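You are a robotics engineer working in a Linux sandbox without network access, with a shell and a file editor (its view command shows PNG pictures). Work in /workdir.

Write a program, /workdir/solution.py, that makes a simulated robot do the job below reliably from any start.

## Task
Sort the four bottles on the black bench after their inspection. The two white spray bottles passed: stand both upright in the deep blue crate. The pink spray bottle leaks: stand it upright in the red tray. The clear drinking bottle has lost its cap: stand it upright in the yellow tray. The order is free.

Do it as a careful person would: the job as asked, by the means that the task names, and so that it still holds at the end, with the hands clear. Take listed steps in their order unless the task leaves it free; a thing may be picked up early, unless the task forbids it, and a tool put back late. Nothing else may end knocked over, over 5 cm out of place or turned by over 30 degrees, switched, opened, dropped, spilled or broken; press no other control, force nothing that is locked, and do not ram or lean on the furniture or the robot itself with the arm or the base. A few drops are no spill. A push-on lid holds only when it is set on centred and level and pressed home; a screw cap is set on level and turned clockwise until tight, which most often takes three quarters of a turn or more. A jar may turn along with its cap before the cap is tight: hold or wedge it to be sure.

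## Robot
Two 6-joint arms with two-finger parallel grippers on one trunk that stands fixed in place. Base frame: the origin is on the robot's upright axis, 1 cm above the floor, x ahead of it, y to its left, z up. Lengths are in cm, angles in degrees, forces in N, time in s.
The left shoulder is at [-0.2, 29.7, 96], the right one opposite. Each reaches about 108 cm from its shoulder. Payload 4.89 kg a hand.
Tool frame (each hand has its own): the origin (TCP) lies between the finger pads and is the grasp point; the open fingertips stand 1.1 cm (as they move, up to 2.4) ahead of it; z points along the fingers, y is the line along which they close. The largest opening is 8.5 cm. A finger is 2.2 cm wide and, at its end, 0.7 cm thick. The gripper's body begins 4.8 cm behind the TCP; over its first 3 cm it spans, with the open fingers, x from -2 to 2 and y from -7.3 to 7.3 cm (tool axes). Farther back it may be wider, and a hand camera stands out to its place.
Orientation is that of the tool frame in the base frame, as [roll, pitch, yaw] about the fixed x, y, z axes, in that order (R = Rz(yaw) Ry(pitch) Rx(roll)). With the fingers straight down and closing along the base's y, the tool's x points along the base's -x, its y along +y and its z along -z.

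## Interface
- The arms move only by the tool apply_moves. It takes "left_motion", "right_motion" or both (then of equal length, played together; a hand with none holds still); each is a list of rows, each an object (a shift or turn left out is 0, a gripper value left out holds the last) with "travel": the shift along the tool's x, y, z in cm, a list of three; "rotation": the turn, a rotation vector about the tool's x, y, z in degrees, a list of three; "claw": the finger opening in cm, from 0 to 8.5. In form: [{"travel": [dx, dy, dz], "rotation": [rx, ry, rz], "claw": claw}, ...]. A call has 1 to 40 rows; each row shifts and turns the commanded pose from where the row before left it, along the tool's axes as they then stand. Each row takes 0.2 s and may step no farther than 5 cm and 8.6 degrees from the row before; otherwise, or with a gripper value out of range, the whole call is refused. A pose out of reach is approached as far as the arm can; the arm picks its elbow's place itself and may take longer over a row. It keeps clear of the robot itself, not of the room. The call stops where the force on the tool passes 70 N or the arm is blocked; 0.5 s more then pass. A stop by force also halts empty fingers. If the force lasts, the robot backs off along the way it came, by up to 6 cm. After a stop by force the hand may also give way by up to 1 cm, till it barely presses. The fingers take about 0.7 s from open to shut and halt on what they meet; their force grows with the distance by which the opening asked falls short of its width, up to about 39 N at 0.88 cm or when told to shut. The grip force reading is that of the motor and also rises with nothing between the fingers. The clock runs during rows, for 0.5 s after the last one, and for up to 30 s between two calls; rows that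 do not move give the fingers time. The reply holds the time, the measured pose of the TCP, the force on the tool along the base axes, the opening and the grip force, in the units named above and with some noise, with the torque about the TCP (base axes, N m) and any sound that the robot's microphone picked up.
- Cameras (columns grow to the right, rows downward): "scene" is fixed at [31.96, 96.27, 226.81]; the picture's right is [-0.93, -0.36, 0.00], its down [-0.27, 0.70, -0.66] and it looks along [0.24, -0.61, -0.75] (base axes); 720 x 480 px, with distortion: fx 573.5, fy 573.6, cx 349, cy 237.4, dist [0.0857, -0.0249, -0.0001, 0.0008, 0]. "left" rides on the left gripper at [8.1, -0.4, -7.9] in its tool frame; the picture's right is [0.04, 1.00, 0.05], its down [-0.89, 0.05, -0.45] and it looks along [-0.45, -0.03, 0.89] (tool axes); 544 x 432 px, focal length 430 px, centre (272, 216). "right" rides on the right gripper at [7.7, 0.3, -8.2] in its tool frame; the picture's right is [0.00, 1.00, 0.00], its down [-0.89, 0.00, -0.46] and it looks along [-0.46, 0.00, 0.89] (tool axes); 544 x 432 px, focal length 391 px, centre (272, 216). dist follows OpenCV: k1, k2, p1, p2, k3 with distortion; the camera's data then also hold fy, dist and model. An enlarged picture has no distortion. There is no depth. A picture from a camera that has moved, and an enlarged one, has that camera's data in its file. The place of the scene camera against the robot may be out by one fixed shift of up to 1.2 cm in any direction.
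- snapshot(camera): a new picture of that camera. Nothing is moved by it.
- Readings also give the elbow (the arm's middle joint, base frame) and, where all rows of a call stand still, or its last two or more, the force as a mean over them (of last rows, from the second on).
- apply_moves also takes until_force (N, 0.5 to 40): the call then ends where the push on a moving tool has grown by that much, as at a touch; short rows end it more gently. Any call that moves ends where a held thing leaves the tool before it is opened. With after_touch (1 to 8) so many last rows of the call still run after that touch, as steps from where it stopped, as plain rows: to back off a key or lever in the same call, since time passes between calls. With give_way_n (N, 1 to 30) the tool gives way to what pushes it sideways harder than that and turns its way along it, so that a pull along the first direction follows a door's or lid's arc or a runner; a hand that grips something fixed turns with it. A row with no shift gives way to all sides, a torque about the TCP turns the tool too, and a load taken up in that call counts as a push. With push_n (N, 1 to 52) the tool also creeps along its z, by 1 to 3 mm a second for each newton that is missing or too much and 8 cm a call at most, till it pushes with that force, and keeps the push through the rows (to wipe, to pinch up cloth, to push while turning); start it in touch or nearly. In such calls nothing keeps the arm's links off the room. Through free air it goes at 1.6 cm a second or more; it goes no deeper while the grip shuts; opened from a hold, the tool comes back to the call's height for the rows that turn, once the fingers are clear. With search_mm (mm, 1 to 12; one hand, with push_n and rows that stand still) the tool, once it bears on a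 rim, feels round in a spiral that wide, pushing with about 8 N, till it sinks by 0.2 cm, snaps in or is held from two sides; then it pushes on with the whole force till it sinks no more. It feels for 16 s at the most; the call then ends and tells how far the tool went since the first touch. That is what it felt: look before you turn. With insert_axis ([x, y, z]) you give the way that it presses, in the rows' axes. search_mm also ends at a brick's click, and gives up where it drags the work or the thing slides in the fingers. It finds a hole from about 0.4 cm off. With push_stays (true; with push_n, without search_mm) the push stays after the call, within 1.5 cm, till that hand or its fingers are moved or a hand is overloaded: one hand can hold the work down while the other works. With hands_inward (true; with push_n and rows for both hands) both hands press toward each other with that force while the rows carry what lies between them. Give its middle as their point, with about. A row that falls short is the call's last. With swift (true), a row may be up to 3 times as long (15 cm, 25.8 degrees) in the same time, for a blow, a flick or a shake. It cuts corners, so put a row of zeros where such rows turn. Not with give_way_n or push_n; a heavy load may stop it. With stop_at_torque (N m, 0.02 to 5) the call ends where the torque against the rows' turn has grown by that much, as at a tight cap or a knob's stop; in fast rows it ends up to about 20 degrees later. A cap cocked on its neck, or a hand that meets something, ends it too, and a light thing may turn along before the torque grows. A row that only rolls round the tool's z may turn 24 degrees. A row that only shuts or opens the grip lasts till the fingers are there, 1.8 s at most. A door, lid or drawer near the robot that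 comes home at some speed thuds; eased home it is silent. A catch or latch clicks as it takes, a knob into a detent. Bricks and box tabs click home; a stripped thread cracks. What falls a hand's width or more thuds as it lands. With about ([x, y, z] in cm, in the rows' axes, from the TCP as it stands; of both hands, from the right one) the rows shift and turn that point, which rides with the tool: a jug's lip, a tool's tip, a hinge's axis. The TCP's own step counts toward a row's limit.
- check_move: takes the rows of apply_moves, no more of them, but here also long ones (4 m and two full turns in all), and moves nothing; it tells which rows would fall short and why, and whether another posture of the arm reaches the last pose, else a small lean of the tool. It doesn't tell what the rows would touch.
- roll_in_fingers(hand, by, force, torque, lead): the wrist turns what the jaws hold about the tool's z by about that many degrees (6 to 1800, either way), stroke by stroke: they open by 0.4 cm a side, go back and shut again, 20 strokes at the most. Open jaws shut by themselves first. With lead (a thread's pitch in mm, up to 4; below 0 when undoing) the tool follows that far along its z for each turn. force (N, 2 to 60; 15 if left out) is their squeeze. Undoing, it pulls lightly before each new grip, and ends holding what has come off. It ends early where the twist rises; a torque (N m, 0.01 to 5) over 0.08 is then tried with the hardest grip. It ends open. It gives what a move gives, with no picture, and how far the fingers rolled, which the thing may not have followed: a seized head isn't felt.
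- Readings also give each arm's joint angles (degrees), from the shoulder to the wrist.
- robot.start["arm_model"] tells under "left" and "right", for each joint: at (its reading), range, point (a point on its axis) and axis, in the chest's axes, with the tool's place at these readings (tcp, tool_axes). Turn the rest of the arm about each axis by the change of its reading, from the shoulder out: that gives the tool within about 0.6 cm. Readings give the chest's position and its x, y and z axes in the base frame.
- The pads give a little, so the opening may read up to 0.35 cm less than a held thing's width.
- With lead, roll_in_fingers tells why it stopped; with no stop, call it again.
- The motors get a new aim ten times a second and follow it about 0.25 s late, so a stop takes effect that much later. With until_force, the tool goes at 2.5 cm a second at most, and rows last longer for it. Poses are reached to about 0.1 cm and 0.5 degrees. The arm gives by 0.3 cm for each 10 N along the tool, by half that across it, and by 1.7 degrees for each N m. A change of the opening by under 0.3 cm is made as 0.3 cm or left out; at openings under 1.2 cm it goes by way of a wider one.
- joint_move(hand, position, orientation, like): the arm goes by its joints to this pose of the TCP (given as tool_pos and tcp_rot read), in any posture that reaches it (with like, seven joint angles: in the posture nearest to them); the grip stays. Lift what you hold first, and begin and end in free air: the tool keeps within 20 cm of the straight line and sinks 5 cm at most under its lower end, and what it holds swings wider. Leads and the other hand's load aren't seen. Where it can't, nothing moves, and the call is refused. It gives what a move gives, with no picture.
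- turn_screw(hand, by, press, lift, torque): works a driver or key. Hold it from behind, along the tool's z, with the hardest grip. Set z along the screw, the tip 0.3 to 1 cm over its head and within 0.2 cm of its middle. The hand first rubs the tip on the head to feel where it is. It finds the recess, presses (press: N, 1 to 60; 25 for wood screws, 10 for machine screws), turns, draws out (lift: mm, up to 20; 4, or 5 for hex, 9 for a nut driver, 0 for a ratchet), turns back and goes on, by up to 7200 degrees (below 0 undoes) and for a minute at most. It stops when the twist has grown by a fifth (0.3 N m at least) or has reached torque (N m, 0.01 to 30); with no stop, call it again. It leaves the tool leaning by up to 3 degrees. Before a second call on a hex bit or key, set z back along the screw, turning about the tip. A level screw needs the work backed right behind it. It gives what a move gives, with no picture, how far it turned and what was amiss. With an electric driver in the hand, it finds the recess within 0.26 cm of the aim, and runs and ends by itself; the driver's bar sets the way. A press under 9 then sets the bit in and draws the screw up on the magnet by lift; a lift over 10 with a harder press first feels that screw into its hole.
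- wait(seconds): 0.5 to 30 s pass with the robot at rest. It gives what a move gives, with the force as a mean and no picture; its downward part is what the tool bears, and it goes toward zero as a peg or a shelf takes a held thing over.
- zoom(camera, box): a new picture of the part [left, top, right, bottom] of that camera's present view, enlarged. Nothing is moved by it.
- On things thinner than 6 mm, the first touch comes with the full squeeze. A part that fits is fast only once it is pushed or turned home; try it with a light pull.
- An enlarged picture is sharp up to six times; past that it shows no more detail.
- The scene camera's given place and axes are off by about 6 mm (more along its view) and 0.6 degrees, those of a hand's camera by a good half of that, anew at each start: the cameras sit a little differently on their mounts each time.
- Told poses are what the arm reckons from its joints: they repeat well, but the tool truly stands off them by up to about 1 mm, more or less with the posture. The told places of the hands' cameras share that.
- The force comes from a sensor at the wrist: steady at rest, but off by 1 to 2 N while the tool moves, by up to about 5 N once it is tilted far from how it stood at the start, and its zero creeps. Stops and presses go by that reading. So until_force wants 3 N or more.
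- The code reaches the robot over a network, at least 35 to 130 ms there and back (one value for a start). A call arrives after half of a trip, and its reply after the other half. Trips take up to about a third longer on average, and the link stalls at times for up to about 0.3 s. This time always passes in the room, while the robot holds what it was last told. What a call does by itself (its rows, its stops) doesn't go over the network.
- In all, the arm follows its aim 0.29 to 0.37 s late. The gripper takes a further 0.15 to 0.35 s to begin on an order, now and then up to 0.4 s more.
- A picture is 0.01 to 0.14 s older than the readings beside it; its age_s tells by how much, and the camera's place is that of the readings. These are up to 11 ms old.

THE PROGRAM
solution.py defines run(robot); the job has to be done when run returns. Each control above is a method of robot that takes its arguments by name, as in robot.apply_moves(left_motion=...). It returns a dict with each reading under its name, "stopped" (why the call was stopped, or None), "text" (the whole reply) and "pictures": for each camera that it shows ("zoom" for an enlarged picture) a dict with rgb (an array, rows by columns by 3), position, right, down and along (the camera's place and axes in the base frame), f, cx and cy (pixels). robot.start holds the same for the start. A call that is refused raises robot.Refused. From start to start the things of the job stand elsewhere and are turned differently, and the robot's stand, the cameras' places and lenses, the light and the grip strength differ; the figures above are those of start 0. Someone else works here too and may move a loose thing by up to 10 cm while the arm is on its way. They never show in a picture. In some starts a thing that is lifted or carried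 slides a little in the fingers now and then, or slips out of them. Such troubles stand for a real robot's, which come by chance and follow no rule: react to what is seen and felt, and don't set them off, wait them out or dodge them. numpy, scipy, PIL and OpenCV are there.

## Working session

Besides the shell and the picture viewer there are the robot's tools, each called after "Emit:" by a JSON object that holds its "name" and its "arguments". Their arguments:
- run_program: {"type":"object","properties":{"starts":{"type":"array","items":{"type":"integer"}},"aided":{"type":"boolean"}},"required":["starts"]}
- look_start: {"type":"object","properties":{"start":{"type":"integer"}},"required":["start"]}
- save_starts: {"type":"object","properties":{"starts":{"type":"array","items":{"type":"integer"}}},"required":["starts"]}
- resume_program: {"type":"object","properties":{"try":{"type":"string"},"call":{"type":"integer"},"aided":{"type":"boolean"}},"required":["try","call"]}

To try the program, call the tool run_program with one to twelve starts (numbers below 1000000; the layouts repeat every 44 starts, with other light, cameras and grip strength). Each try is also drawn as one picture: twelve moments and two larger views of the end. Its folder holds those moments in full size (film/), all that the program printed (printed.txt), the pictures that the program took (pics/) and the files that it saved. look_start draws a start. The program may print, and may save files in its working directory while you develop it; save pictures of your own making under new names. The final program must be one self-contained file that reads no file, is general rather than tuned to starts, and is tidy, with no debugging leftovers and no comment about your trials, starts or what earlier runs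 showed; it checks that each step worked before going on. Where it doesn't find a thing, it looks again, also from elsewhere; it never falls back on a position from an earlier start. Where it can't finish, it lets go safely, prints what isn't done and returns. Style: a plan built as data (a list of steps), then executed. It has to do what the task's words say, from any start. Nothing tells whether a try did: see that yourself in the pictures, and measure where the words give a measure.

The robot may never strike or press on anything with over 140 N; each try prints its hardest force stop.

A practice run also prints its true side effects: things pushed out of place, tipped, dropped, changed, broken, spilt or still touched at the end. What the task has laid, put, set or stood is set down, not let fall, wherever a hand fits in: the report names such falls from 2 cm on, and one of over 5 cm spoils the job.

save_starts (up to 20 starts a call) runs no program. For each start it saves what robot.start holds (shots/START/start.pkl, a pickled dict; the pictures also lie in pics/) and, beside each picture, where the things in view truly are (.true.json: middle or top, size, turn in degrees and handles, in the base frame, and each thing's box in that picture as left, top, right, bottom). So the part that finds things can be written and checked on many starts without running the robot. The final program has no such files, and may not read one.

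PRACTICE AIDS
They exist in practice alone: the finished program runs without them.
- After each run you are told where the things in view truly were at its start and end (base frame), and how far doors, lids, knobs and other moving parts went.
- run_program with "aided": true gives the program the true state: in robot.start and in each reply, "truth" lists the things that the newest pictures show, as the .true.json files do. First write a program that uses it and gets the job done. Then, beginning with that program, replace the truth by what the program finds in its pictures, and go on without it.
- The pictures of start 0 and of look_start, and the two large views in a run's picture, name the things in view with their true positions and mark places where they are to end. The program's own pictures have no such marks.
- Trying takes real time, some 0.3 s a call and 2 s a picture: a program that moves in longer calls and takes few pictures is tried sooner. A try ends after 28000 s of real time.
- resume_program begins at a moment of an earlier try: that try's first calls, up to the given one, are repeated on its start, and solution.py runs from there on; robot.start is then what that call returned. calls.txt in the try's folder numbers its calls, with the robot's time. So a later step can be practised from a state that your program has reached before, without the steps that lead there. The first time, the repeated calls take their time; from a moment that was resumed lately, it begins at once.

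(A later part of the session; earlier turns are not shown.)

```bash
cd /workdir; cat dev/p0_head.py; cat dev/p3_plan.py
```

```text
"""Sort four inspected bottles into a crate and two trays.

The bench is surveyed with all three cameras and shape models are fitted to the
pictures. From that a plan is built as a list of steps and executed. Every step
checks its outcome; when the bench is not as expected, the plan is built anew.

Lengths are in cm, angles in degrees, forces in N. A tool pose is
[x, y, z, azimuth, tilt]: the fingers point along the azimuth, by the tilt below
level, and close along a level line.
"""
from collections import Counter
from dataclasses import dataclass, field, replace
from itertools import chain, islice, product

import cv2
import numpy as np
from scipy.sparse import csr_matrix
from scipy.sparse.csgraph import dijkstra
from scipy.spatial import cKDTree
from scipy.spatial.transform import Rotation

PINK = "pink spray bottle"
WHITE_ORANGE = "white spray bottle with the orange collar"
WHITE_TEAL = "white spray bottle with the teal collar"
CLEAR = "clear drinking bottle"
CRATE, RED_TRAY, YELLOW_TRAY = "blue crate", "red tray", "yellow tray"

GOALS = {WHITE_ORANGE: CRATE, WHITE_TEAL: CRATE, PINK: RED_TRAY, CLEAR: YELLOW_TRAY}
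CONTAINERS = (CRATE, RED_TRAY, YELLOW_TRAY)
HANDS = ("left", "right")

# Nominal length, width and height; the fit to the pictures scales them.
SIZES = {PINK: (10.5, 5.8, 27.0), WHITE_ORANGE: (10.5, 5.8, 27.0), WHITE_TEAL: (10.5, 5.8, 27.0),
         CLEAR: (6.4, 6.4, 21.3), CRATE: (40.0, 30.0, 18.0),
         RED_TRAY: (20.0, 15.0, 5.5), YELLOW_TRAY: (20.0, 15.0, 5.5)}
CONTAINER_FLOOR = 0.4
UP = np.array([0.0, 0.0, 1.0])


class Setback(Exception):
    """A step did not work out, or the bench is not as the plan assumed."""


def other_hand(hand):
    return HANDS[1 - HANDS.index(hand)]


def wrap(angle):
    return (angle + 180.0) % 360.0 - 180.0


def heading(angle):
    """Level unit vectors for compass angles."""
    angle = np.radians(angle)
    return np.stack([np.cos(angle), np.sin(angle), np.zeros_like(angle)], -1)


def bearing(vector):
    return np.degrees(np.arctan2(vector[..., 1], vector[..., 0]))


def dot(a, b):
    return np.sum(a * b, -1)


def norm(a):
    return np.linalg.norm(a, axis=-1)


def upright(yaw):
    """The axes of a thing that stands, turned by yaw."""
    return np.column_stack([heading(yaw), heading(yaw + 90.0), UP])


@dataclass
class Thing:
    """A bottle or container: the middle of its foot and its axes (x toward a nozzle)."""
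    name: str
    foot: np.ndarray
    axes: np.ndarray
    scale: np.ndarray = field(default_factory=lambda: np.ones(3))

    @property
    def yaw(self):
        return float(bearing(self.axes[:, 0]))

    @property
    def lean(self):
        return float(np.degrees(np.arccos(np.clip(self.axes[2, 2], -1, 1))))

    @property
    def fallen(self):
        return self.lean > 8.0

    @property
    def size(self):
        return self.scale * SIZES[self.name]

    def lean_toward(self, azimuth):
        return np.degrees(np.arctan2(heading(azimuth) @ self.axes[:, 2], self.axes[2, 2]))

    def to_base(self, points):
        return (np.asarray(points) * self.scale) @ self.axes.T + self.foot

    def to_own(self, points):
        return (np.asarray(points) - self.foot) @ self.axes


def container_at(things, foot, margin=0.0):
    """The name of the container that this point lies in by the margin, or None."""
    for name in CONTAINERS:
        if name in things and np.all(np.abs(things[name].to_own(foot)[:2]) < things[name].size[:2] / 2 - margin):
            return name
    return None


# ---------------------------------------------------------------- planning

AZIMUTHS = np.arange(-180.0, 180.0, 15.0)
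PAD_AHEAD = 0.7       # the middle of the shut pads lies this far ahead of the TCP
STAND_OFF = 10.0      # the hand comes in, and leaves, straight over this distance
LIFT = 4.5            # a bottle is carried this high over bench and rims, and higher by its sag
HOIST = 24.0          # a fallen bottle that is hoisted ends this high
LEAST_ROOM = 0.3
STOP_RISK = 0.4       # a move to the bare bench risks less than one over a rim
MAX_FAILURES = 5      # a hand and grip that has failed so often is not tried again
BEAM_WIDTH = 4

# Places in the crate, as parts of its usable half length and half width, and its ends and corners among them.
CRATE_PLACES = np.array(list(product((-1, -0.6, 0, 0.6, 1), (-1, 0, 1))))
CRATE_ZONES = [(np.sign(CRATE_PLACES) == zone).all(1) for zone in product((-1, 1), (-1, 0, 1))]


@dataclass(frozen=True)
class Grip:
    """A way to hold a bottle."""
    height: float
    turn: float           # from the nozzle's line to the hand's azimuth
    width: float
    opening: float
    sag: float            # how much lower the bottle may hang once it has slid in the fingers
    tilt: float = 0.0
    risk: float = 0.0

    def tilted(self, tilts, risks=0.0):
        return [replace(self, tilt=float(tilt), risk=float(risk)) for tilt, risk in np.broadcast(tilts, risks)]

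    def pose(self, feet, azimuths, leans=0.0):
        """The tool's poses on bottles at these feet that lean by so much toward the azimuths."""
        poses = np.zeros(np.broadcast_shapes(np.shape(feet)[:-1], np.shape(azimuths)) + (5,))
        poses[..., :3], poses[..., 3], poses[..., 4] = feet, azimuths, leans - 90.0
        poses = backed(poses, -self.height)
        poses[..., 4] = leans + self.tilt
        return backed(poses, PAD_AHEAD)

    def on(self, bottle, azimuth):
        return self.pose(bottle.foot, azimuth, bottle.lean_toward(azimuth))

    def azimuths(self, bottle):
        if bottle.fallen:
            return bearing(bottle.axes[:, 2]) + np.array([0.0, 180.0])
        return AZIMUTHS if bottle.name == CLEAR else bottle.yaw + self.turn + np.array([0.0, 180.0])

    def load(self, name):
        """Spheres in the tool frame that cover the bottle, either way round."""
        one, other = (bottle_spheres(Thing(name, np.zeros(3), upright(self.turn + half))) for half in (0.0, 180.0))
        sagged = one[one[:, 2] < 3] - (0, 0, self.sag, 0)
        cover = np.unique(np.vstack([one, other, sagged]).round(3), axis=0)
        return in_tool(cover, self.pose(np.zeros(3), 0.0))

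    def laden(self, name):
        return np.vstack([hand_spheres(self.width), self.load(name)])


# A spray bottle is safest held by its neck from the side, with collar and head above nearly level fingers.
# Where that is out of reach it is held by the flat sides of its head.
SPRAY_NECK = Grip(height=19.1, turn=90.0, width=3.1, opening=4.7, sag=3.0)
SPRAY_HEAD = Grip(height=25.0, turn=0.0, width=2.7, opening=7.0, sag=1.5)
CLEAR_NECK = Grip(height=19.8, turn=0.0, width=2.9, opening=7.0, sag=0.0)
CLEAR_BODY = Grip(height=9.0, turn=0.0, width=6.1, opening=8.5, sag=0.0)
SPRAY_GRIPS = (SPRAY_NECK.tilted((16, 23, 30, 37), (0.0, 0.3, 1.2, 4.0))
               + replace(SPRAY_NECK, height=19.5).tilted([45], 11.0) + SPRAY_HEAD.tilted((28, 42, 58, 78), 12.0))
CLEAR_GRIPS = CLEAR_NECK.tilted((20, 28, 36, 45, 55, 67, 82), (12.6, 12.3, 12.1, 12.0, 12.0, 12.2, 12.4))

# The fingertips, set on top of a bottle that lies out of the grips' reach, drag it along.
FINGERTIPS = Grip(height=2.0, turn=0.0, width=3.0, opening=3.0, sag=0.0)
DRAG_GRIPS = FINGERTIPS.tilted((35, 45, 55, 70, 85), (0.6, 0.3, 0.1, 0.0, 0.0))
DRAG_SHIFTS = np.vstack([far * heading(AZIMUTHS) for far in (4.0, 7.0, 14.0, 22.0)])
SWING_SHIFTS = np.vstack([np.zeros(3)] + [far * heading(AZIMUTHS[::3]) for far in (7.0, 14.0, 22.0)])


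def grips_for(name):
    return CLEAR_GRIPS if name == CLEAR else SPRAY_GRIPS


def grips_for_fallen(bottle):
    """The grips that close along a level line on a fallen bottle, with the hand either way round."""
    if bottle.name == CLEAR:
        grips = CLEAR_NECK.tilted((-10, 12, 22, 35, 50, 65), 0.5) + CLEAR_BODY.tilted((-30, -15, 0, 15, 22, 30))
        grips += replace(CLEAR_BODY, height=4.5).tilted((-45, -30), 0.5)
    elif abs(bottle.axes[2, 1]) > abs(bottle.axes[2, 0]):
        grips = SPRAY_NECK.tilted((-25, -10, 10, 20, 30, 42))
    else:
        grips = SPRAY_HEAD.tilted((-10, 10, 22, 35, 50, 65))
    return grips + [replace(grip, tilt=180.0 - grip.tilt) for grip in grips]


@dataclass
class Move:
    """One bottle brought by one hand to a spot in a container or on the bare bench."""
    bottle: str
    hand: str
    grip: Grip
    azimuth: float
    spot: np.ndarray
    end_azimuth: float
    cost: float
    end_lean: float = 0.0

    def end_pose(self):
        return self.grip.pose(self.spot, self.end_azimuth, self.end_lean)

    def outcome(self, bottle):
        turn = tool_frame(self.end_pose()) @ tool_frame(self.grip.on(bottle, self.azimuth)).T
        return replace(bottle, foot=self.spot, axes=turn @ bottle.axes)

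    def swing(self, bottle, count=13):
        """The tool's poses that bring a fallen bottle round, with the edge of its foot just off the ground."""
        leans = np.linspace(bottle.lean_toward(self.azimuth), self.end_lean, count)
        raised = half_thickness(bottle) * np.abs(np.sin(np.radians(leans)))[:, None] * UP
        feet = np.linspace(bottle.foot - raised[0], self.spot - raised[-1], count) + raised + 0.8 * UP
        return self.grip.pose(feet, self.azimuth + np.linspace(0, wrap(self.end_azimuth - self.azimuth), count), leans)


def top_of(bottle):
    """The point on top of a lying bottle over the middle of its body."""
    return bottle.to_base(7.0 * UP) + half_thickness(bottle) * UP


def half_thickness(bottle):
    """How high the axis of a fallen bottle lies over the ground when it lies flat."""
    return bottle.size[np.argmax(np.abs(bottle.axes[2, :2]))] / 2


@dataclass
class Planner:
    """Chooses hands, grips, spots and their order for one state of the bench."""
    arms: dict
    rests: dict
    bench: Bench
    things: dict
    berths: list          # boxes round the places where things have strayed
    failures: list        # moves that did not work out

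    def space(self, hand, tool_spheres, without=None, other_pose=None, bench_top=True):
        other = other_hand(hand)
        blocks = FIXED_BLOCKS + self.bench.blocks()[0 if bench_top else 1:] + self.berths
        other_arm = self.arms[other].spheres(self.rests[other] if other_pose is None else other_pose, hand_spheres(8.5))
        return Space(self.arms[hand], blocks + blocks_without(self.things, without), other_arm, tool_spheres)

    def carrying_space(self, hand, name, grip, other_pose=None):
        """The space for a hand that holds a bottle, which is carried low."""
        return replace(self.space(hand, grip.laden(name), name, other_pose), wanted=3.3 + grip.sag / 4, climb=0.3)

    def rise_at(self, foot, grip):
        """How far a bottle is raised to get clear of this place."""
        container = container_at(self.things, foot)
        return LIFT + grip.sag + (self.things[container].size[2] - CONTAINER_FLOOR if container else 0.0)

    def spots_in(self, container):
        """Places for a bottle in a container."""
        thing = self.things[container]
        places = CRATE_PLACES * (thing.size[:2] / 2 - (9.0, 8.5)) if container == CRATE else [(0, 0), (-2, 0), (2, 0)]
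        return np.array([thing.foot + thing.axes @ (x, y, CONTAINER_FLOOR) for x, y in places])

    def bare_spots(self):
        """The places on the bare bench that lie most handy for both arms."""
        spots = [spot for spot in self.bench.bare if not container_at(self.things, spot, -6.0)
                 and all(norm(spot - move.spot) > 1.0 for move in self.failures)]
        spots.sort(key=lambda spot: sum((norm(spot - arm.base) - 65.0) ** 2 for arm in self.arms.values()))
        return np.array(spots[:45]).reshape(-1, 3)

    def strain_at(self, hand, name, grip, feet, azimuths):
        """How awkward it is to take or leave the bottle, by foot and azimuth; infinite if impossible."""
        if not len(feet):
            return np.zeros((0, len(azimuths)))
        arm, rise = self.arms[hand], self.rise_at(feet[0], grip)
        empty = self.space(hand, hand_spheres(grip.opening), name)
        laden = self.space(hand, grip.laden(name), name, bench_top=False)
        poses = arm.facing(grip.pose(feet[:, None], azimuths))
        sideways = np.abs(poses[..., 3] - bearing(poses[..., :3] - arm.base))
        room = np.where(sideways < 130, 9.0, -1.0)
        for space, up, back in ((laden, 0, 0), (laden, rise, 0), (laden, rise / 2, 0),
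                                (empty, 0, STAND_OFF), (empty, 0, STAND_OFF / 2), (empty, 0, 0)):
            good = room > LEAST_ROOM
            room[good] = np.minimum(room[good], space.clearance(backed(shifted(poses[good], UP * up), back)))
        return tightness(room) + 0.4 * (sideways / 90.0) ** 2

    def strains(self, name, feet, wanted):
        """The strain at these feet by hand, grip, foot and azimuth, for the wanted pairs of hand and grip."""
        result = np.full(wanted.shape + (len(feet), len(AZIMUTHS)), np.inf)
        for side, style in np.argwhere(wanted):
            result[side, style] = self.strain_at(HANDS[side], name, grips_for(name)[style], feet, AZIMUTHS)
        return result

    def risks(self, name):
        """What speaks against each hand and grip for this bottle."""
        return np.array([[self.risk(name, hand, grip) for grip in grips_for(name)] for hand in HANDS])

    def risk(self, name, hand, grip):
        failed = sum((move.bottle, move.hand, move.grip) == (name, hand, grip) for move in self.failures)
        return 2.5 + grip.risk + 0.5 * failed ** 3 if failed < MAX_FAILURES else np.inf

    def home_costs(self, name):
        """The cost of leaving the bottle in its container, by hand, grip, spot and azimuth."""
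        risks = self.risks(name)
        return self.strains(name, self.spots_in(GOALS[name]), np.isfinite(risks)) + risks[..., None, None]

    def pickups(self, name):
        """For each hand and grip, the least strain of taking the bottle where it stands, and its azimuth."""
        bottle = self.things[name]
        best = [[min(zip(self.strain_at(hand, name, grip, bottle.foot[None], grip.azimuths(bottle))[0],
                         grip.azimuths(bottle))) for grip in grips_for(name)] for hand in HANDS]
        return np.moveaxis(np.array(best), 2, 0)

    def hover(self, hand, grip, foot, azimuth):
        return self.arms[hand].facing(shifted(grip.pose(foot, azimuth), UP * self.rise_at(foot, grip)))

    def has_way(self, move):
        start = self.hover(move.hand, move.grip, self.things[move.bottle].foot, move.azimuth)
        goal = self.hover(move.hand, move.grip, move.spot, move.end_azimuth)
        return self.carrying_space(move.hand, move.bottle, move.grip).path(start, goal) is not None

    def put_away(self, move, pose):
        """Where on the bare bench to leave a bottle that is held at this pose, or None."""
        spots = self.bare_spots()
        costs = self.strain_at(move.hand, move.bottle, move.grip, spots, AZIMUTHS)
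        costs += 0.03 * norm(spots - pose[:3])[:, None]
        if not np.isfinite(costs).any():
            return None
        spot, turn = np.unravel_index(np.argmin(costs), costs.shape)
        return replace(move, spot=spots[spot], end_azimuth=AZIMUTHS[turn])

    def after(self, moves):
        things = dict(self.things)
        for move in moves:
            things[move.bottle] = move.outcome(things[move.bottle])
        return replace(self, things=things)

    def routes(self, name, zones):
        """For each zone, the moves that bring a bottle there: one, or two with a change of hand or grip between."""
        pickups, risks = self.pickups(name), self.risks(name)
        giving = pickups[0] + STOP_RISK * risks
        if not np.isfinite(giving).any():
            return []
        spots, bare, everywhere = self.spots_in(GOALS[name]), self.bare_spots(), self.home_costs(name)
        homes = [np.where(zone[:, None], everywhere, np.inf) for zone in zones] or [everywhere]
        wanted = np.any([best_few(giving)] + [best_few(home.min((2, 3))) for home in homes], 0)
        routes, stops = [], None
        for home in homes:
            options = [[best_move(name, pickups, spots, home)]]
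            if giving.min() + home.min() + 0.5 < (pickups[0] + home.min((2, 3))).min():
                stops = self.strains(name, bare, wanted) if stops is None else stops
                first = best_move(name, pickups, bare, stops + STOP_RISK * risks[..., None, None],
                                  self.onward(name, stops + home.min((2, 3), keepdims=True)))
                if first:
                    options.append([first, best_move(name, self.after([first]).pickups(name), spots, home)])
            routes += sorted(filter(all, options), key=total_cost)[:1]
        return routes

    @staticmethod
    def onward(name, costs):
        """From the costs of taking a bottle on from a stop: the least that follows each way of leaving it there."""
        if name == CLEAR:
            return costs.min((0, 1, 3), keepdims=True)
        turns = [int(grip.turn / 15.0) for grip in SPRAY_GRIPS]
        by_yaw = np.min([np.roll(cost, -turn - half, -1) for cost, turn in zip(costs.min(0), turns)
                         for half in (0, len(AZIMUTHS) // 2)], 0)
        return np.array([np.roll(by_yaw, turn, -1) for turn in turns])

    def swings(self, name, standing, rise=0.0):
        """The moves, cheapest first, that bring a fallen bottle upright at this height, or else lay it more handily."""
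        bottle, moves = self.things[name], []
        spots = np.array([*bottle.foot[:2], self.bench.height]) + SWING_SHIFTS
        spots = [spot + UP * (CONTAINER_FLOOR * bool(container_at(self.things, spot))
                              + (rise if standing else half_thickness(bottle)))
                 for spot in spots[self.bench.holds(spots, 5.0)]]
        for hand, grip in product(HANDS, grips_for_fallen(bottle) if spots else []):
            for azimuth in grip.azimuths(bottle):
                taking = self.risk(name, hand, grip) + self.access(hand, name, grip, grip.on(bottle, azimuth))
                if np.isinf(taking) or not wrist_clears(bottle, grip.on(bottle, azimuth)):
                    continue
                lean = 0.0 if standing else 90.0 * np.sign(bottle.lean_toward(azimuth))
                options = [Move(name, hand, grip, azimuth, spot, azimuth + turn,
                                taking + abs(turn) / 90.0 + norm(spot - bottle.foot) / 14.0, lean)
                           for spot in spots for turn in np.arange(-150.0, 151.0, 30.0)]
                leaving = self.access(hand, name, grip, np.array([move.end_pose() for move in options]))
                moves += [replace(move, cost=move.cost + cost + self.unhandy(move.outcome(bottle)))
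                          for move, cost in zip(options, leaving) if np.isfinite(cost)]
        return filter(self.swing_is_free, sorted(moves, key=lambda move: move.cost)[:1500])

    def access(self, hand, name, grip, poses):
        """How tight it is for the open hand to get to these poses on the bottle and away."""
        space = self.space(hand, hand_spheres(grip.opening), name)
        return tightness(np.min([space.clearance(backed(poses, back)) for back in (0, STAND_OFF / 2, STAND_OFF)], 0))

    def unhandy(self, bottle):
        """How far a lying bottle is from pointing away from an arm, at the middle of its reach."""
        if not bottle.fallen:
            return 0.0
        offsets = [bottle.foot - arm.base for arm in self.arms.values()]
        return min(abs(norm(offset) - 50.0) / 5.0 + abs(wrap(bearing(bottle.axes[:, 2]) - bearing(offset))) / 45.0
                   for offset in offsets)

    def swing_is_free(self, move):
        """Whether the hand stays clear all the way, and the bottle gets no nearer to what it touches."""
        bottle = self.things[move.bottle]
        way, hand = move.swing(bottle, 25), hand_spheres(move.grip.width)
        load = np.vstack([hand, in_tool(bottle_spheres(bottle), move.grip.on(bottle, move.azimuth))])
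        room = self.space(move.hand, load, move.bottle, bench_top=False).clearance(way)
        return never_nearer(room) and self.space(move.hand, hand, move.bottle).clearance(way).min() > LEAST_ROOM

    def righting(self, name):
        """The next move toward standing a fallen bottle up, or None.

        If that cannot be done where it lies, it is first laid more handily or hoisted into the air.
        """
        def hoists(planner):
            return (move for move in islice(planner.swings(name, True, HOIST), 12)
                    if planner.put_away(move, move.end_pose()))

        in_crate = container_at(self.things, self.things[name].foot) == CRATE
        layings = (move for move in islice(self.swings(name, False), 12)
                   if any(self.after([move]).swings(name, True)) or in_crate and any(hoists(self.after([move]))))
        return next(chain(self.swings(name, True), hoists(self) if in_crate else (), layings, hoists(self)), None)

    def drags(self, name):
        """For each place that a lying bottle can be dragged to, the easiest move that does so."""
        bottle = self.things[name]
        spheres, parts = bottle_spheres(bottle), np.linspace(0.0, 1.0, 12)[:, None, None]
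        obstacles = self.space(HANDS[0], spheres, name, bench_top=False).blocks
        azimuths = FINGERTIPS.azimuths(bottle) if name == CLEAR else AZIMUTHS
        for shift in DRAG_SHIFTS:
            room = (block_distance(spheres[:, :3] + parts * shift, obstacles) - spheres[:, 3]).min(1)
            if not (never_nearer(room) and self.bench.holds(top_of(bottle) + shift, 9.0)):
                continue
            way = top_of(bottle) + np.vstack([parts * shift, parts[[0, -1]] * shift + LIFT * UP])
            options = []
            for hand, grip in product(HANDS, DRAG_GRIPS):
                room = self.space(hand, hand_spheres(grip.opening), name).clearance(grip.pose(way, azimuths)).min(0)
                costs = tightness(room) + self.risk(name, hand, grip)
                options += [Move(name, hand, grip, azimuth, bottle.foot + shift, azimuth, cost)
                            for azimuth, cost in zip(azimuths, costs)
                            if np.isfinite(cost) and wrist_clears(bottle, grip.pose(top_of(bottle), azimuth))]
            yield from sorted(options, key=lambda move: move.cost)[:1]

    def dragging(self, name):
        """The move that drags a lying bottle to where it can be stood up, or at least toward there, or None."""
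        def dragged(move):
            return replace(self.things[name], foot=move.spot)

        moves = sorted(self.drags(name), key=lambda move: self.unhandy(dragged(move)) + move.cost / 3)
        for move in moves[:6]:
            if replace(self, things={**self.things, name: dragged(move)}).righting(name):
                return move
        return next((move for move in moves if self.unhandy(dragged(move)) < self.unhandy(self.things[name]) - 1), None)

    def sorting(self, names):
        """Moves for as many of these bottles as can be reached. One in the crate makes room if it has to."""
        moves = self.order(names)
        in_crate = [name for name in GOALS if GOALS[name] == CRATE and name not in names
                    and name in self.things and not self.things[name].fallen]
        if in_crate and any(GOALS[name] == CRATE for name in set(names) - bottles_of(moves)):
            moves = max(moves, self.order(names + in_crate), key=lambda option: len(bottles_of(option) & set(names)))
        for index, move in enumerate(moves):
            if not self.after(moves[:index]).has_way(move):
                return replace(self, failures=self.failures + [move] * MAX_FAILURES).sorting(names)
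        return moves

    def order(self, names):
        """A beam search for the order of the bottles, and for a place in the crate that leaves room for the next."""
        def alone(planner, name, left):
            return replace(planner, things={key: thing for key, thing in planner.things.items()
                                            if key == name or key not in left})

        def outlook(moves):
            left = set(names) - bottles_of(moves)
            return total_cost(moves) + sum(
                max(least[name], min(alone(self.after(moves), name, left).home_costs(name).min(), 99.0))
                if any(GOALS[move.bottle] == GOALS[name] for move in moves) else least[name] for name in left)

        least = {name: min(map(total_cost, alone(self, name, names).routes(name, [])), default=99.0) for name in names}
        beam = [[]]
        for _ in names:
            options = {}
            for moves in beam:
                left = [name for name in names if name not in bottles_of(moves)]
                for name in left:
                    shared = sum(GOALS[other] == GOALS[name] for other in left) > 1
                    for route in self.after(moves).routes(name, CRATE_ZONES * shared):
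                        state = frozenset({move.bottle: tuple(move.spot) for move in moves + route}.items())
                        options[state] = min(moves + route, options.get(state, moves + route), key=total_cost)
            if not options:
                break
            beam = sorted(options.values(), key=outlook)[:BEAM_WIDTH]
        return beam[0]


def best_move(name, pickups, spots, costs, ahead=0.0):
    """The cheapest move to one of the spots, counting the costs that lie ahead of it, or None."""
    strains, azimuths = pickups
    costs = costs + strains[..., None, None]
    if not np.isfinite(costs + ahead).any():
        return None
    side, style, spot, turn = best = np.unravel_index(np.argmin(costs + ahead), costs.shape)
    return Move(name, HANDS[side], grips_for(name)[style], azimuths[side, style], spots[spot], AZIMUTHS[turn],
                costs[best])


def best_few(costs):
    """Marks the three cheapest grips of each hand."""
    return np.isfinite(costs) & (costs <= np.sort(costs)[:, 2:3])


def tightness(room):
    return np.where(room > LEAST_ROOM, 6.0 * np.clip(1.0 - room / 3.5, 0, 1) ** 2 + 0.3 * (1.0 - room / 9.0), np.inf)


def never_nearer(room):
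    """Whether a bottle that has this room along its way gets no nearer to what it touches, and ends free."""
    return room[-1] > 1.0 and np.all(room > np.minimum(np.maximum.accumulate(room) - 0.3, LEAST_ROOM))


def wrist_clears(bottle, pose):
    return sphere_gap(hand_spheres(0.0)[:WRIST_SPHERES], in_tool(bottle_spheres(bottle), pose)) > -0.3


def bottles_of(moves):
    return {move.bottle for move in moves}


def total_cost(moves):
    return sum(move.cost for move in moves)
```

```bash
cd /workdir; cat dev/p1_motion.py
```

```text
# ---------------------------------------------------------------- arms and paths

JOINT_LOW = np.array([-100.0, -42.0, 14.0, -55.0, 22.0, -165.0])
JOINT_HIGH = np.array([100.0, 85.0, 150.0, 235.0, 144.0, 165.0])
WRIST_RADIUS_MIN = 20.0
WRIST_SPHERES = 9     # so many of the hand's spheres come before those of the fingers
RANDOM = np.random.default_rng(0)
POSE_METRIC = np.array([1.0, 1.0, 1.0, 0.35, 0.35])


def tool_axes(poses):
    """The tool's x, y and z axes at these poses."""
    tilt = np.radians(poses[..., 4:5])
    z = heading(poses[..., 3]) * np.cos(tilt) - UP * np.sin(tilt)
    y = heading(poses[..., 3] + 90.0)
    return np.cross(y, z), y, z


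def tool_frame(pose):
    return np.column_stack(tool_axes(pose))


def backed(pose, distance):
    """The pose drawn back along the fingers."""
    return shifted(pose, -distance * tool_axes(pose)[2])


def shifted(pose, shift):
    result = np.array(pose, float)
    result[..., :3] += shift
    return result


def line(start, end, spacing=2.0):
    count = int(np.ceil(norm((end - start) * POSE_METRIC) / spacing))
    return np.linspace(start, end, max(count, 1) + 1)


def hand_spheres(gap):
    """Spheres (x, y, z, radius) in the tool frame that cover wrist, gripper and camera."""
    body = [(0, 0, z, 4.3) for z in (-27, -23, -19, -15, -11.5)]
    body += [(0, 0, -8, 3.4), (8, 0, -8.3, 2.5), (5.3, 0, -11, 1.6), (-5, 0, -8.5, 2.3)]
    finger = [(0.35, 1.0, 1.1), (0.45, -1.0, 1.2), (1.6, -3.2, 1.8), (1.9, -5.8, 2.1)]
    return np.array(body + [(0, side * (gap / 2 + out), z, radius)
                            for side in (-1, 1) for out, z, radius in finger], float)


def finger_corners(gap, side):
    """The corners, in the tool frame, of a body that encloses one finger."""
    tip = np.interp(gap, (0, 3, 6, 8.5), (2.4, 2.3, 1.85, 1.1))
    sections = ((0.3, 1.45, 1.0), (-3.5, 1.55, 2.4), (-6.5, 2.2, 4.5))
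    return np.array([(x, side * (gap / 2 + y), tip + z)
                     for z, half, thick in sections for x in (-half, half) for y in (-0.4, thick)])


def bottle_spheres(bottle):
    """Spheres in the base frame that cover a bottle."""
    if bottle.name == CLEAR:
        spheres = [(0, 0, z, 3.5) for z in (2.2, 5.5, 9, 12.5)] + [(0, 0, 17, 2.3)]
    else:
        spheres = [(x, 0, z, 3.2) for x in (-2.5, 2.5) for z in (2, 5.5, 9.5)]
        spheres += [(0, 0, 14, 3.4), (0, 0, 19, 2.0), (4, 0, 22, 2.0), (4, 0, 25.5, 2.0), (-2.5, 0, 24.5, 2.3)]
    spheres = np.array(spheres, float)
    return np.column_stack([bottle.to_base(spheres[:, :3]), spheres[:, 3]])


def in_tool(spheres, pose):
    return np.column_stack([(spheres[:, :3] - pose[:3]) @ tool_frame(pose), spheres[:, 3]])


def block(middle, yaw, half, rounding=0.0):
    """An upright box with rounded edges, as a row of an obstacle table."""
    return [*middle, *heading(yaw)[:2], *(np.asarray(half) - rounding), rounding]


def thing_blocks(thing):
    """The boxes that cover a bottle or the walls of a container."""
    length, width, height = thing.size
    if thing.name in CONTAINERS:
        wall = 1.0 if thing.name == CRATE else 0.2
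        walls = [((s * (length / 2 - wall), 0, height / 2), (wall, width / 2, height / 2)) for s in (-1, 1)]
        walls += [((0, s * (width / 2 - wall), height / 2), (length / 2, wall, height / 2)) for s in (-1, 1)]
        return [block(thing.foot + thing.axes @ middle, thing.yaw, half) for middle, half in walls]
    if thing.fallen:
        return [block(middle, 0, [radius] * 3, radius) for *middle, radius in bottle_spheres(thing)]
    if thing.name == CLEAR:
        parts = [((0, 0, 7), (3.2, 3.2, 10), 3.2), ((0, 0, 18), (1.7, 1.7, 4), 1.7)]
    else:
        parts = [((0, 0, 5.5), (5.3, 2.9, 8), 2.3), ((0, 0, 14), (3.2, 2.3, 3), 2.0),
                 ((0, 0, 20), (1.7, 1.7, 4.5), 1.7), ((0.85, 0, 24.7), (5, 1.3, 2.3), 0.5),
                 ((4.1, 0, 22), (0.7, 0.7, 2.4), 0.3)]
    return [block(thing.to_base(middle), thing.yaw, half * thing.scale, rounding)
            for middle, half, rounding in parts]


def block_distance(points, blocks):
    """The distance of each point to the nearest of the boxes."""
    points, blocks = np.asarray(points, np.float32), np.asarray(blocks, np.float32)
    dx, dy, dz = (points[..., k, None] - blocks[:, k] for k in range(3))
    u = np.maximum(np.abs(dx * blocks[:, 3] + dy * blocks[:, 4]) - blocks[:, 5], 0)
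    v = np.maximum(np.abs(dy * blocks[:, 3] - dx * blocks[:, 4]) - blocks[:, 6], 0)
    w = np.maximum(np.abs(dz) - blocks[:, 7], 0)
    return (np.sqrt(u * u + v * v + w * w) - blocks[:, 8]).min(-1)


def sphere_gap(first, second):
    """The least gap between two sets of spheres, for each pose."""
    a, b = first[..., :3], second[..., :3]
    square = dot(a, a)[..., :, None] + dot(b, b)[..., None, :] - 2 * a @ np.swapaxes(b, -1, -2)
    return (np.sqrt(np.maximum(square, 0)) - first[..., :, None, 3] - second[..., None, :, 3]).min((-1, -2))


# The robot's mast, head and mounting plate, and the limit of the free floor on its right.
FIXED_BLOCKS = [block((-6, 0, 115), 0, (5, 5, 40), 5), block((0, 0, 157), 0, (13, 13, 15), 3),
                block((3, 0, 78), 0, (15, 56, 8)), block((0, -140, 120), 0, (45, 50, 120))]


class Arm:
    """Closed-form kinematics of one arm in its elbow-up posture."""

    def __init__(self, hand, start):
        model = start["arm_model"][hand]
        points, axes = np.array(model["point"]), np.array(model["axis"])
        self.side = 1.0 if hand == "left" else -1.0
        self.base = np.array(start["chest position"]) + points[0]
        self.shoulder_offset = norm(points[1] - points[0])
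        self.upper = norm(np.cross(points[3] - points[1], axes[1]))
        self.fore = norm(np.cross(points[4] - points[3], axes[1]))
        self.offset = abs((points[5] - points[0]) @ axes[1])
        self.wrist = abs((points[6] - points[5]) @ axes[5])
        self.tool = abs((np.array(model["tcp"]) - points[5]) @ axes[6])

    def around(self, outward, radius, height, tilt, turn=0.0):
        """A pose by its angle (away from the other arm) and distance from this arm's base."""
        azimuth = self.side * outward
        x, y, _ = self.base + radius * heading(azimuth)
        return np.array([x, y, self.base[2] + height, azimuth + self.side * turn, tilt])

    def facing(self, poses):
        """The same poses, with the azimuth counted from the side that faces away from the base."""
        poses = np.array(poses, float)
        radial = bearing(poses[..., :3] - self.base)
        poses[..., 3] = radial + wrap(poses[..., 3] - radial)
        return poses

    def solve(self, poses, tool_spheres):
        """For each pose: joint angles, their slack to the limits, and spheres on links and tool."""
        x, y, z = tool_axes(poses)
        hub = poses[:, :3] - self.tool * z - self.base
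        radius = norm(hub[:, :2])
        swing = bearing(hub) + self.side * np.degrees(np.arcsin(self.offset / np.maximum(radius, self.offset)))
        ahead, inward = heading(swing), heading(swing - self.side * 90.0)
        link = self.side * np.cross(inward, z)
        link /= np.maximum(norm(link), 1e-9)[:, None]
        wrist = hub - self.wrist * link - self.offset * inward
        bend = np.arccos(np.clip((dot(wrist, wrist) - self.upper ** 2 - self.fore ** 2)
                                 / (2 * self.upper * self.fore), -1, 1))
        lean = (np.arctan2(dot(wrist, ahead), wrist[:, 2])
                - np.arctan2(self.fore * np.sin(bend), self.upper + self.fore * np.cos(bend)))
        pitch = np.degrees(lean + bend - np.arctan2(-link[:, 2], dot(link, ahead)))
        roll = np.arctan2(self.side * dot(x, np.cross(z, link)), -dot(x, link))
        joints = np.column_stack([wrap(-self.side * swing), np.degrees(lean), np.degrees(bend),
                                  wrap(pitch - 100.0) + 100.0,
                                  np.degrees(np.arccos(np.clip(dot(z, inward), -1, 1))), np.degrees(roll)])
        slack = np.minimum(joints - JOINT_LOW, JOINT_HIGH - joints).min(1)
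        slack = np.minimum(slack, 3 * (radius - WRIST_RADIUS_MIN))

        elbow = self.upper * (ahead * np.sin(lean)[:, None] + UP * np.cos(lean)[:, None])
        links = [(0 * inward, 7.5), ((self.shoulder_offset + 3) * inward, 8.0)]
        links += [(elbow * part + self.shoulder_offset * inward, size)
                  for part, size in ((0, 7), (0.2, 6.5), (0.4, 5.5), (0.6, 5.5), (0.8, 6.5), (1, 7.5))]
        links += [(elbow + 7 * inward, 6.5), (elbow, 6.5)]
        links += [(elbow + (wrist - elbow) * part, 5.5) for part in np.linspace(0.15, 0.9, 7)]
        links += [(wrist + step * inward, size) for step, size in ((-2, 6.2), (2.5, 5.2), (7.5, 4.4))]
        links += [(wrist + self.offset * inward + step * link, 4.4) for step in (-2.5, 1.5, 5.5)]
        arm = np.stack([np.column_stack([centre + self.base, np.full(len(poses), size)])
                        for centre, size in links], 1)
        tool = np.empty((len(poses), len(tool_spheres), 4))
        tool[..., :3] = poses[:, None, :3] + tool_spheres[:, :3] @ np.stack([x, y, z], 1)
        tool[..., 3] = tool_spheres[:, 3]
        return joints, slack, arm, tool

    def spheres(self, pose, tool_spheres):
        _, _, arm, tool = self.solve(pose[None], tool_spheres)
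        return np.vstack([arm[0], tool[0]])


@dataclass
class Space:
    """What one arm, with what its hand holds, has to keep clear of."""
    arm: Arm
    blocks: list
    other_arm: np.ndarray
    tool_spheres: np.ndarray
    wanted: float = 5.0   # the room that a path keeps where it can
    climb: float = 0.0    # by how much each cm of height makes a path dearer

    def clearance(self, poses):
        """The room to spare at each pose; below zero where it collides or is out of reach."""
        poses = np.asarray(poses)
        _, slack, arm, tool = self.arm.solve(poses.reshape(-1, 5), self.tool_spheres)
        room = np.where(slack < 0, -1.0, 1.5 + slack / 3)
        good = slack >= 0
        if good.any():
            arm, tool = arm[good], tool[good]
            spheres = np.concatenate([arm, tool], 1)
            distances = block_distance(spheres[..., :3], self.blocks) - spheres[..., 3]
            distances[:, :4] *= 5.0       # the shoulder hardly moves, so it needs little room
            room[good] = np.min([room[good], distances.min(1), sphere_gap(spheres, self.other_arm) - 4.0,
                                 sphere_gap(tool[:, 3:], arm[:, :16])], 0)
        return room.reshape(poses.shape[:-1])

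    def path(self, start, goal):
        """Waypoints from start to goal, or None."""
        ends = self.clearance(np.array([start, goal]))
        least = min(1.0, ends.min() - 0.2)

        def strain(poses, room):
            return (1.0 + 12.0 * np.clip(1.0 - room / self.wanted, 0, None) ** 2
                    + self.climb * (poses[:, 2] - min(start[2], goal[2])))

        def cost(a, b):
            room = self.clearance(line(a, b))
            if room.min() < least or abs(b[3] - a[3]) > 170:
                return np.inf
            return 2.0 + norm((b - a) * POSE_METRIC) * strain(line(a, b), room).mean()

        if ends[1] < 0:
            return None
        if cost(start, goal) < 3.0 + 1.1 * norm((goal - start) * POSE_METRIC):
            return [start, goal]
        for count, spread in ((900, 1.0), (4000, 1.8)):
            nodes = self._samples(start, goal, count, spread)
            room = self.clearance(nodes)
            keep = np.r_[True, True, room[2:] > max(least, 0.5)]
            route = self._search(nodes[keep], strain(nodes[keep], room[keep]), cost)
            if route is not None:
                return self._straightened(route, cost)
        return None

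    def _samples(self, start, goal, count, spread):
        above = [shifted(end, UP * rise) for end in (start, goal) for rise in range(3, 34, 3)]
        nodes = start + RANDOM.uniform(-0.1, 1.1, (count, 1)) * (goal - start)
        nodes[:, :2] += RANDOM.normal(0, 11 * spread, (count, 2))
        nodes[:, 2] = np.maximum(nodes[:, 2] + 40 * RANDOM.uniform(0, 1, count) ** 1.3 - 8, min(start[2], goal[2]))
        nodes[:, 3] += RANDOM.uniform(0, 1, count) ** 2 * (bearing(nodes[:, :3] - self.arm.base) - nodes[:, 3])
        nodes[:, 3] += RANDOM.normal(0, 12 * spread, count)
        return np.vstack([start, goal, above, nodes])

    @staticmethod
    def _search(nodes, strain, cost):
        """The cheapest route from node 0 to node 1; an edge is checked only once it is needed."""
        count = len(nodes)
        scaled = nodes * POSE_METRIC
        near = cKDTree(scaled).query(scaled, min(16, count))[1]
        pairs = np.column_stack([np.repeat(np.arange(count), near.shape[1]), near.ravel()])
        first, second = np.unique(np.sort(pairs[pairs[:, 0] != pairs[:, 1]]), axis=0).T
        weights = 2.0 + norm(scaled[first] - scaled[second]) * (strain[first] + strain[second]) * 0.55
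        unchecked = {pair: k for k, pair in enumerate(zip(first, second))}
        for _ in range(400):
            graph = csr_matrix((weights, (first, second)), (count, count))
            total, before = dijkstra(graph, directed=False, indices=1, return_predecessors=True)
            if not np.isfinite(total[0]):
                return None
            route = [0]
            while route[-1] != 1:
                route.append(before[route[-1]])
            fresh = [pair for pair in map(tuple, np.sort(np.column_stack([route[:-1], route[1:]])))
                     if pair in unchecked]
            if not fresh:
                return nodes[route]
            for pair in fresh:
                weights[unchecked.pop(pair)] = cost(*nodes[list(pair)])
        return None

    @staticmethod
    def _straightened(route, cost):
        best = [(0.0, [route[0]])]
        for pose in route[1:]:
            best.append(min(((total + cost(way[-1], pose), way + [pose]) for total, way in best),
                            key=lambda option: option[0]))
        return best[-1][1]


def motion_rows(position, frame, waypoints, stride):
    """Rows for apply_moves that lead from the measured pose through the waypoints, eased at corners."""
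    rows, waypoints = [], np.array(waypoints)
    waypoints[1:, 3] = waypoints[0, 3] + np.cumsum(wrap(np.diff(waypoints[:, 3])))
    for start, end in zip(waypoints[:-1], waypoints[1:]):
        length = max(norm((end - start)[:3]), norm((end - start)[3:]) / 1.7)
        steps = np.convolve(np.ones(max(int(np.ceil(length / stride)), 1)), np.ones(3))
        for part in np.cumsum(steps) / steps.sum():
            pose = start + part * (end - start)
            turn = Rotation.from_matrix(frame.T @ tool_frame(pose)).as_rotvec(degrees=True)
            turn *= min(1.0, 8.5 / max(norm(turn), 1e-9))
            rows.append({"travel": (frame.T @ (pose[:3] - position)).tolist(), "rotation": turn.tolist()})
            position, frame = pose[:3], frame @ Rotation.from_rotvec(turn, degrees=True).as_matrix()
    return rows
```

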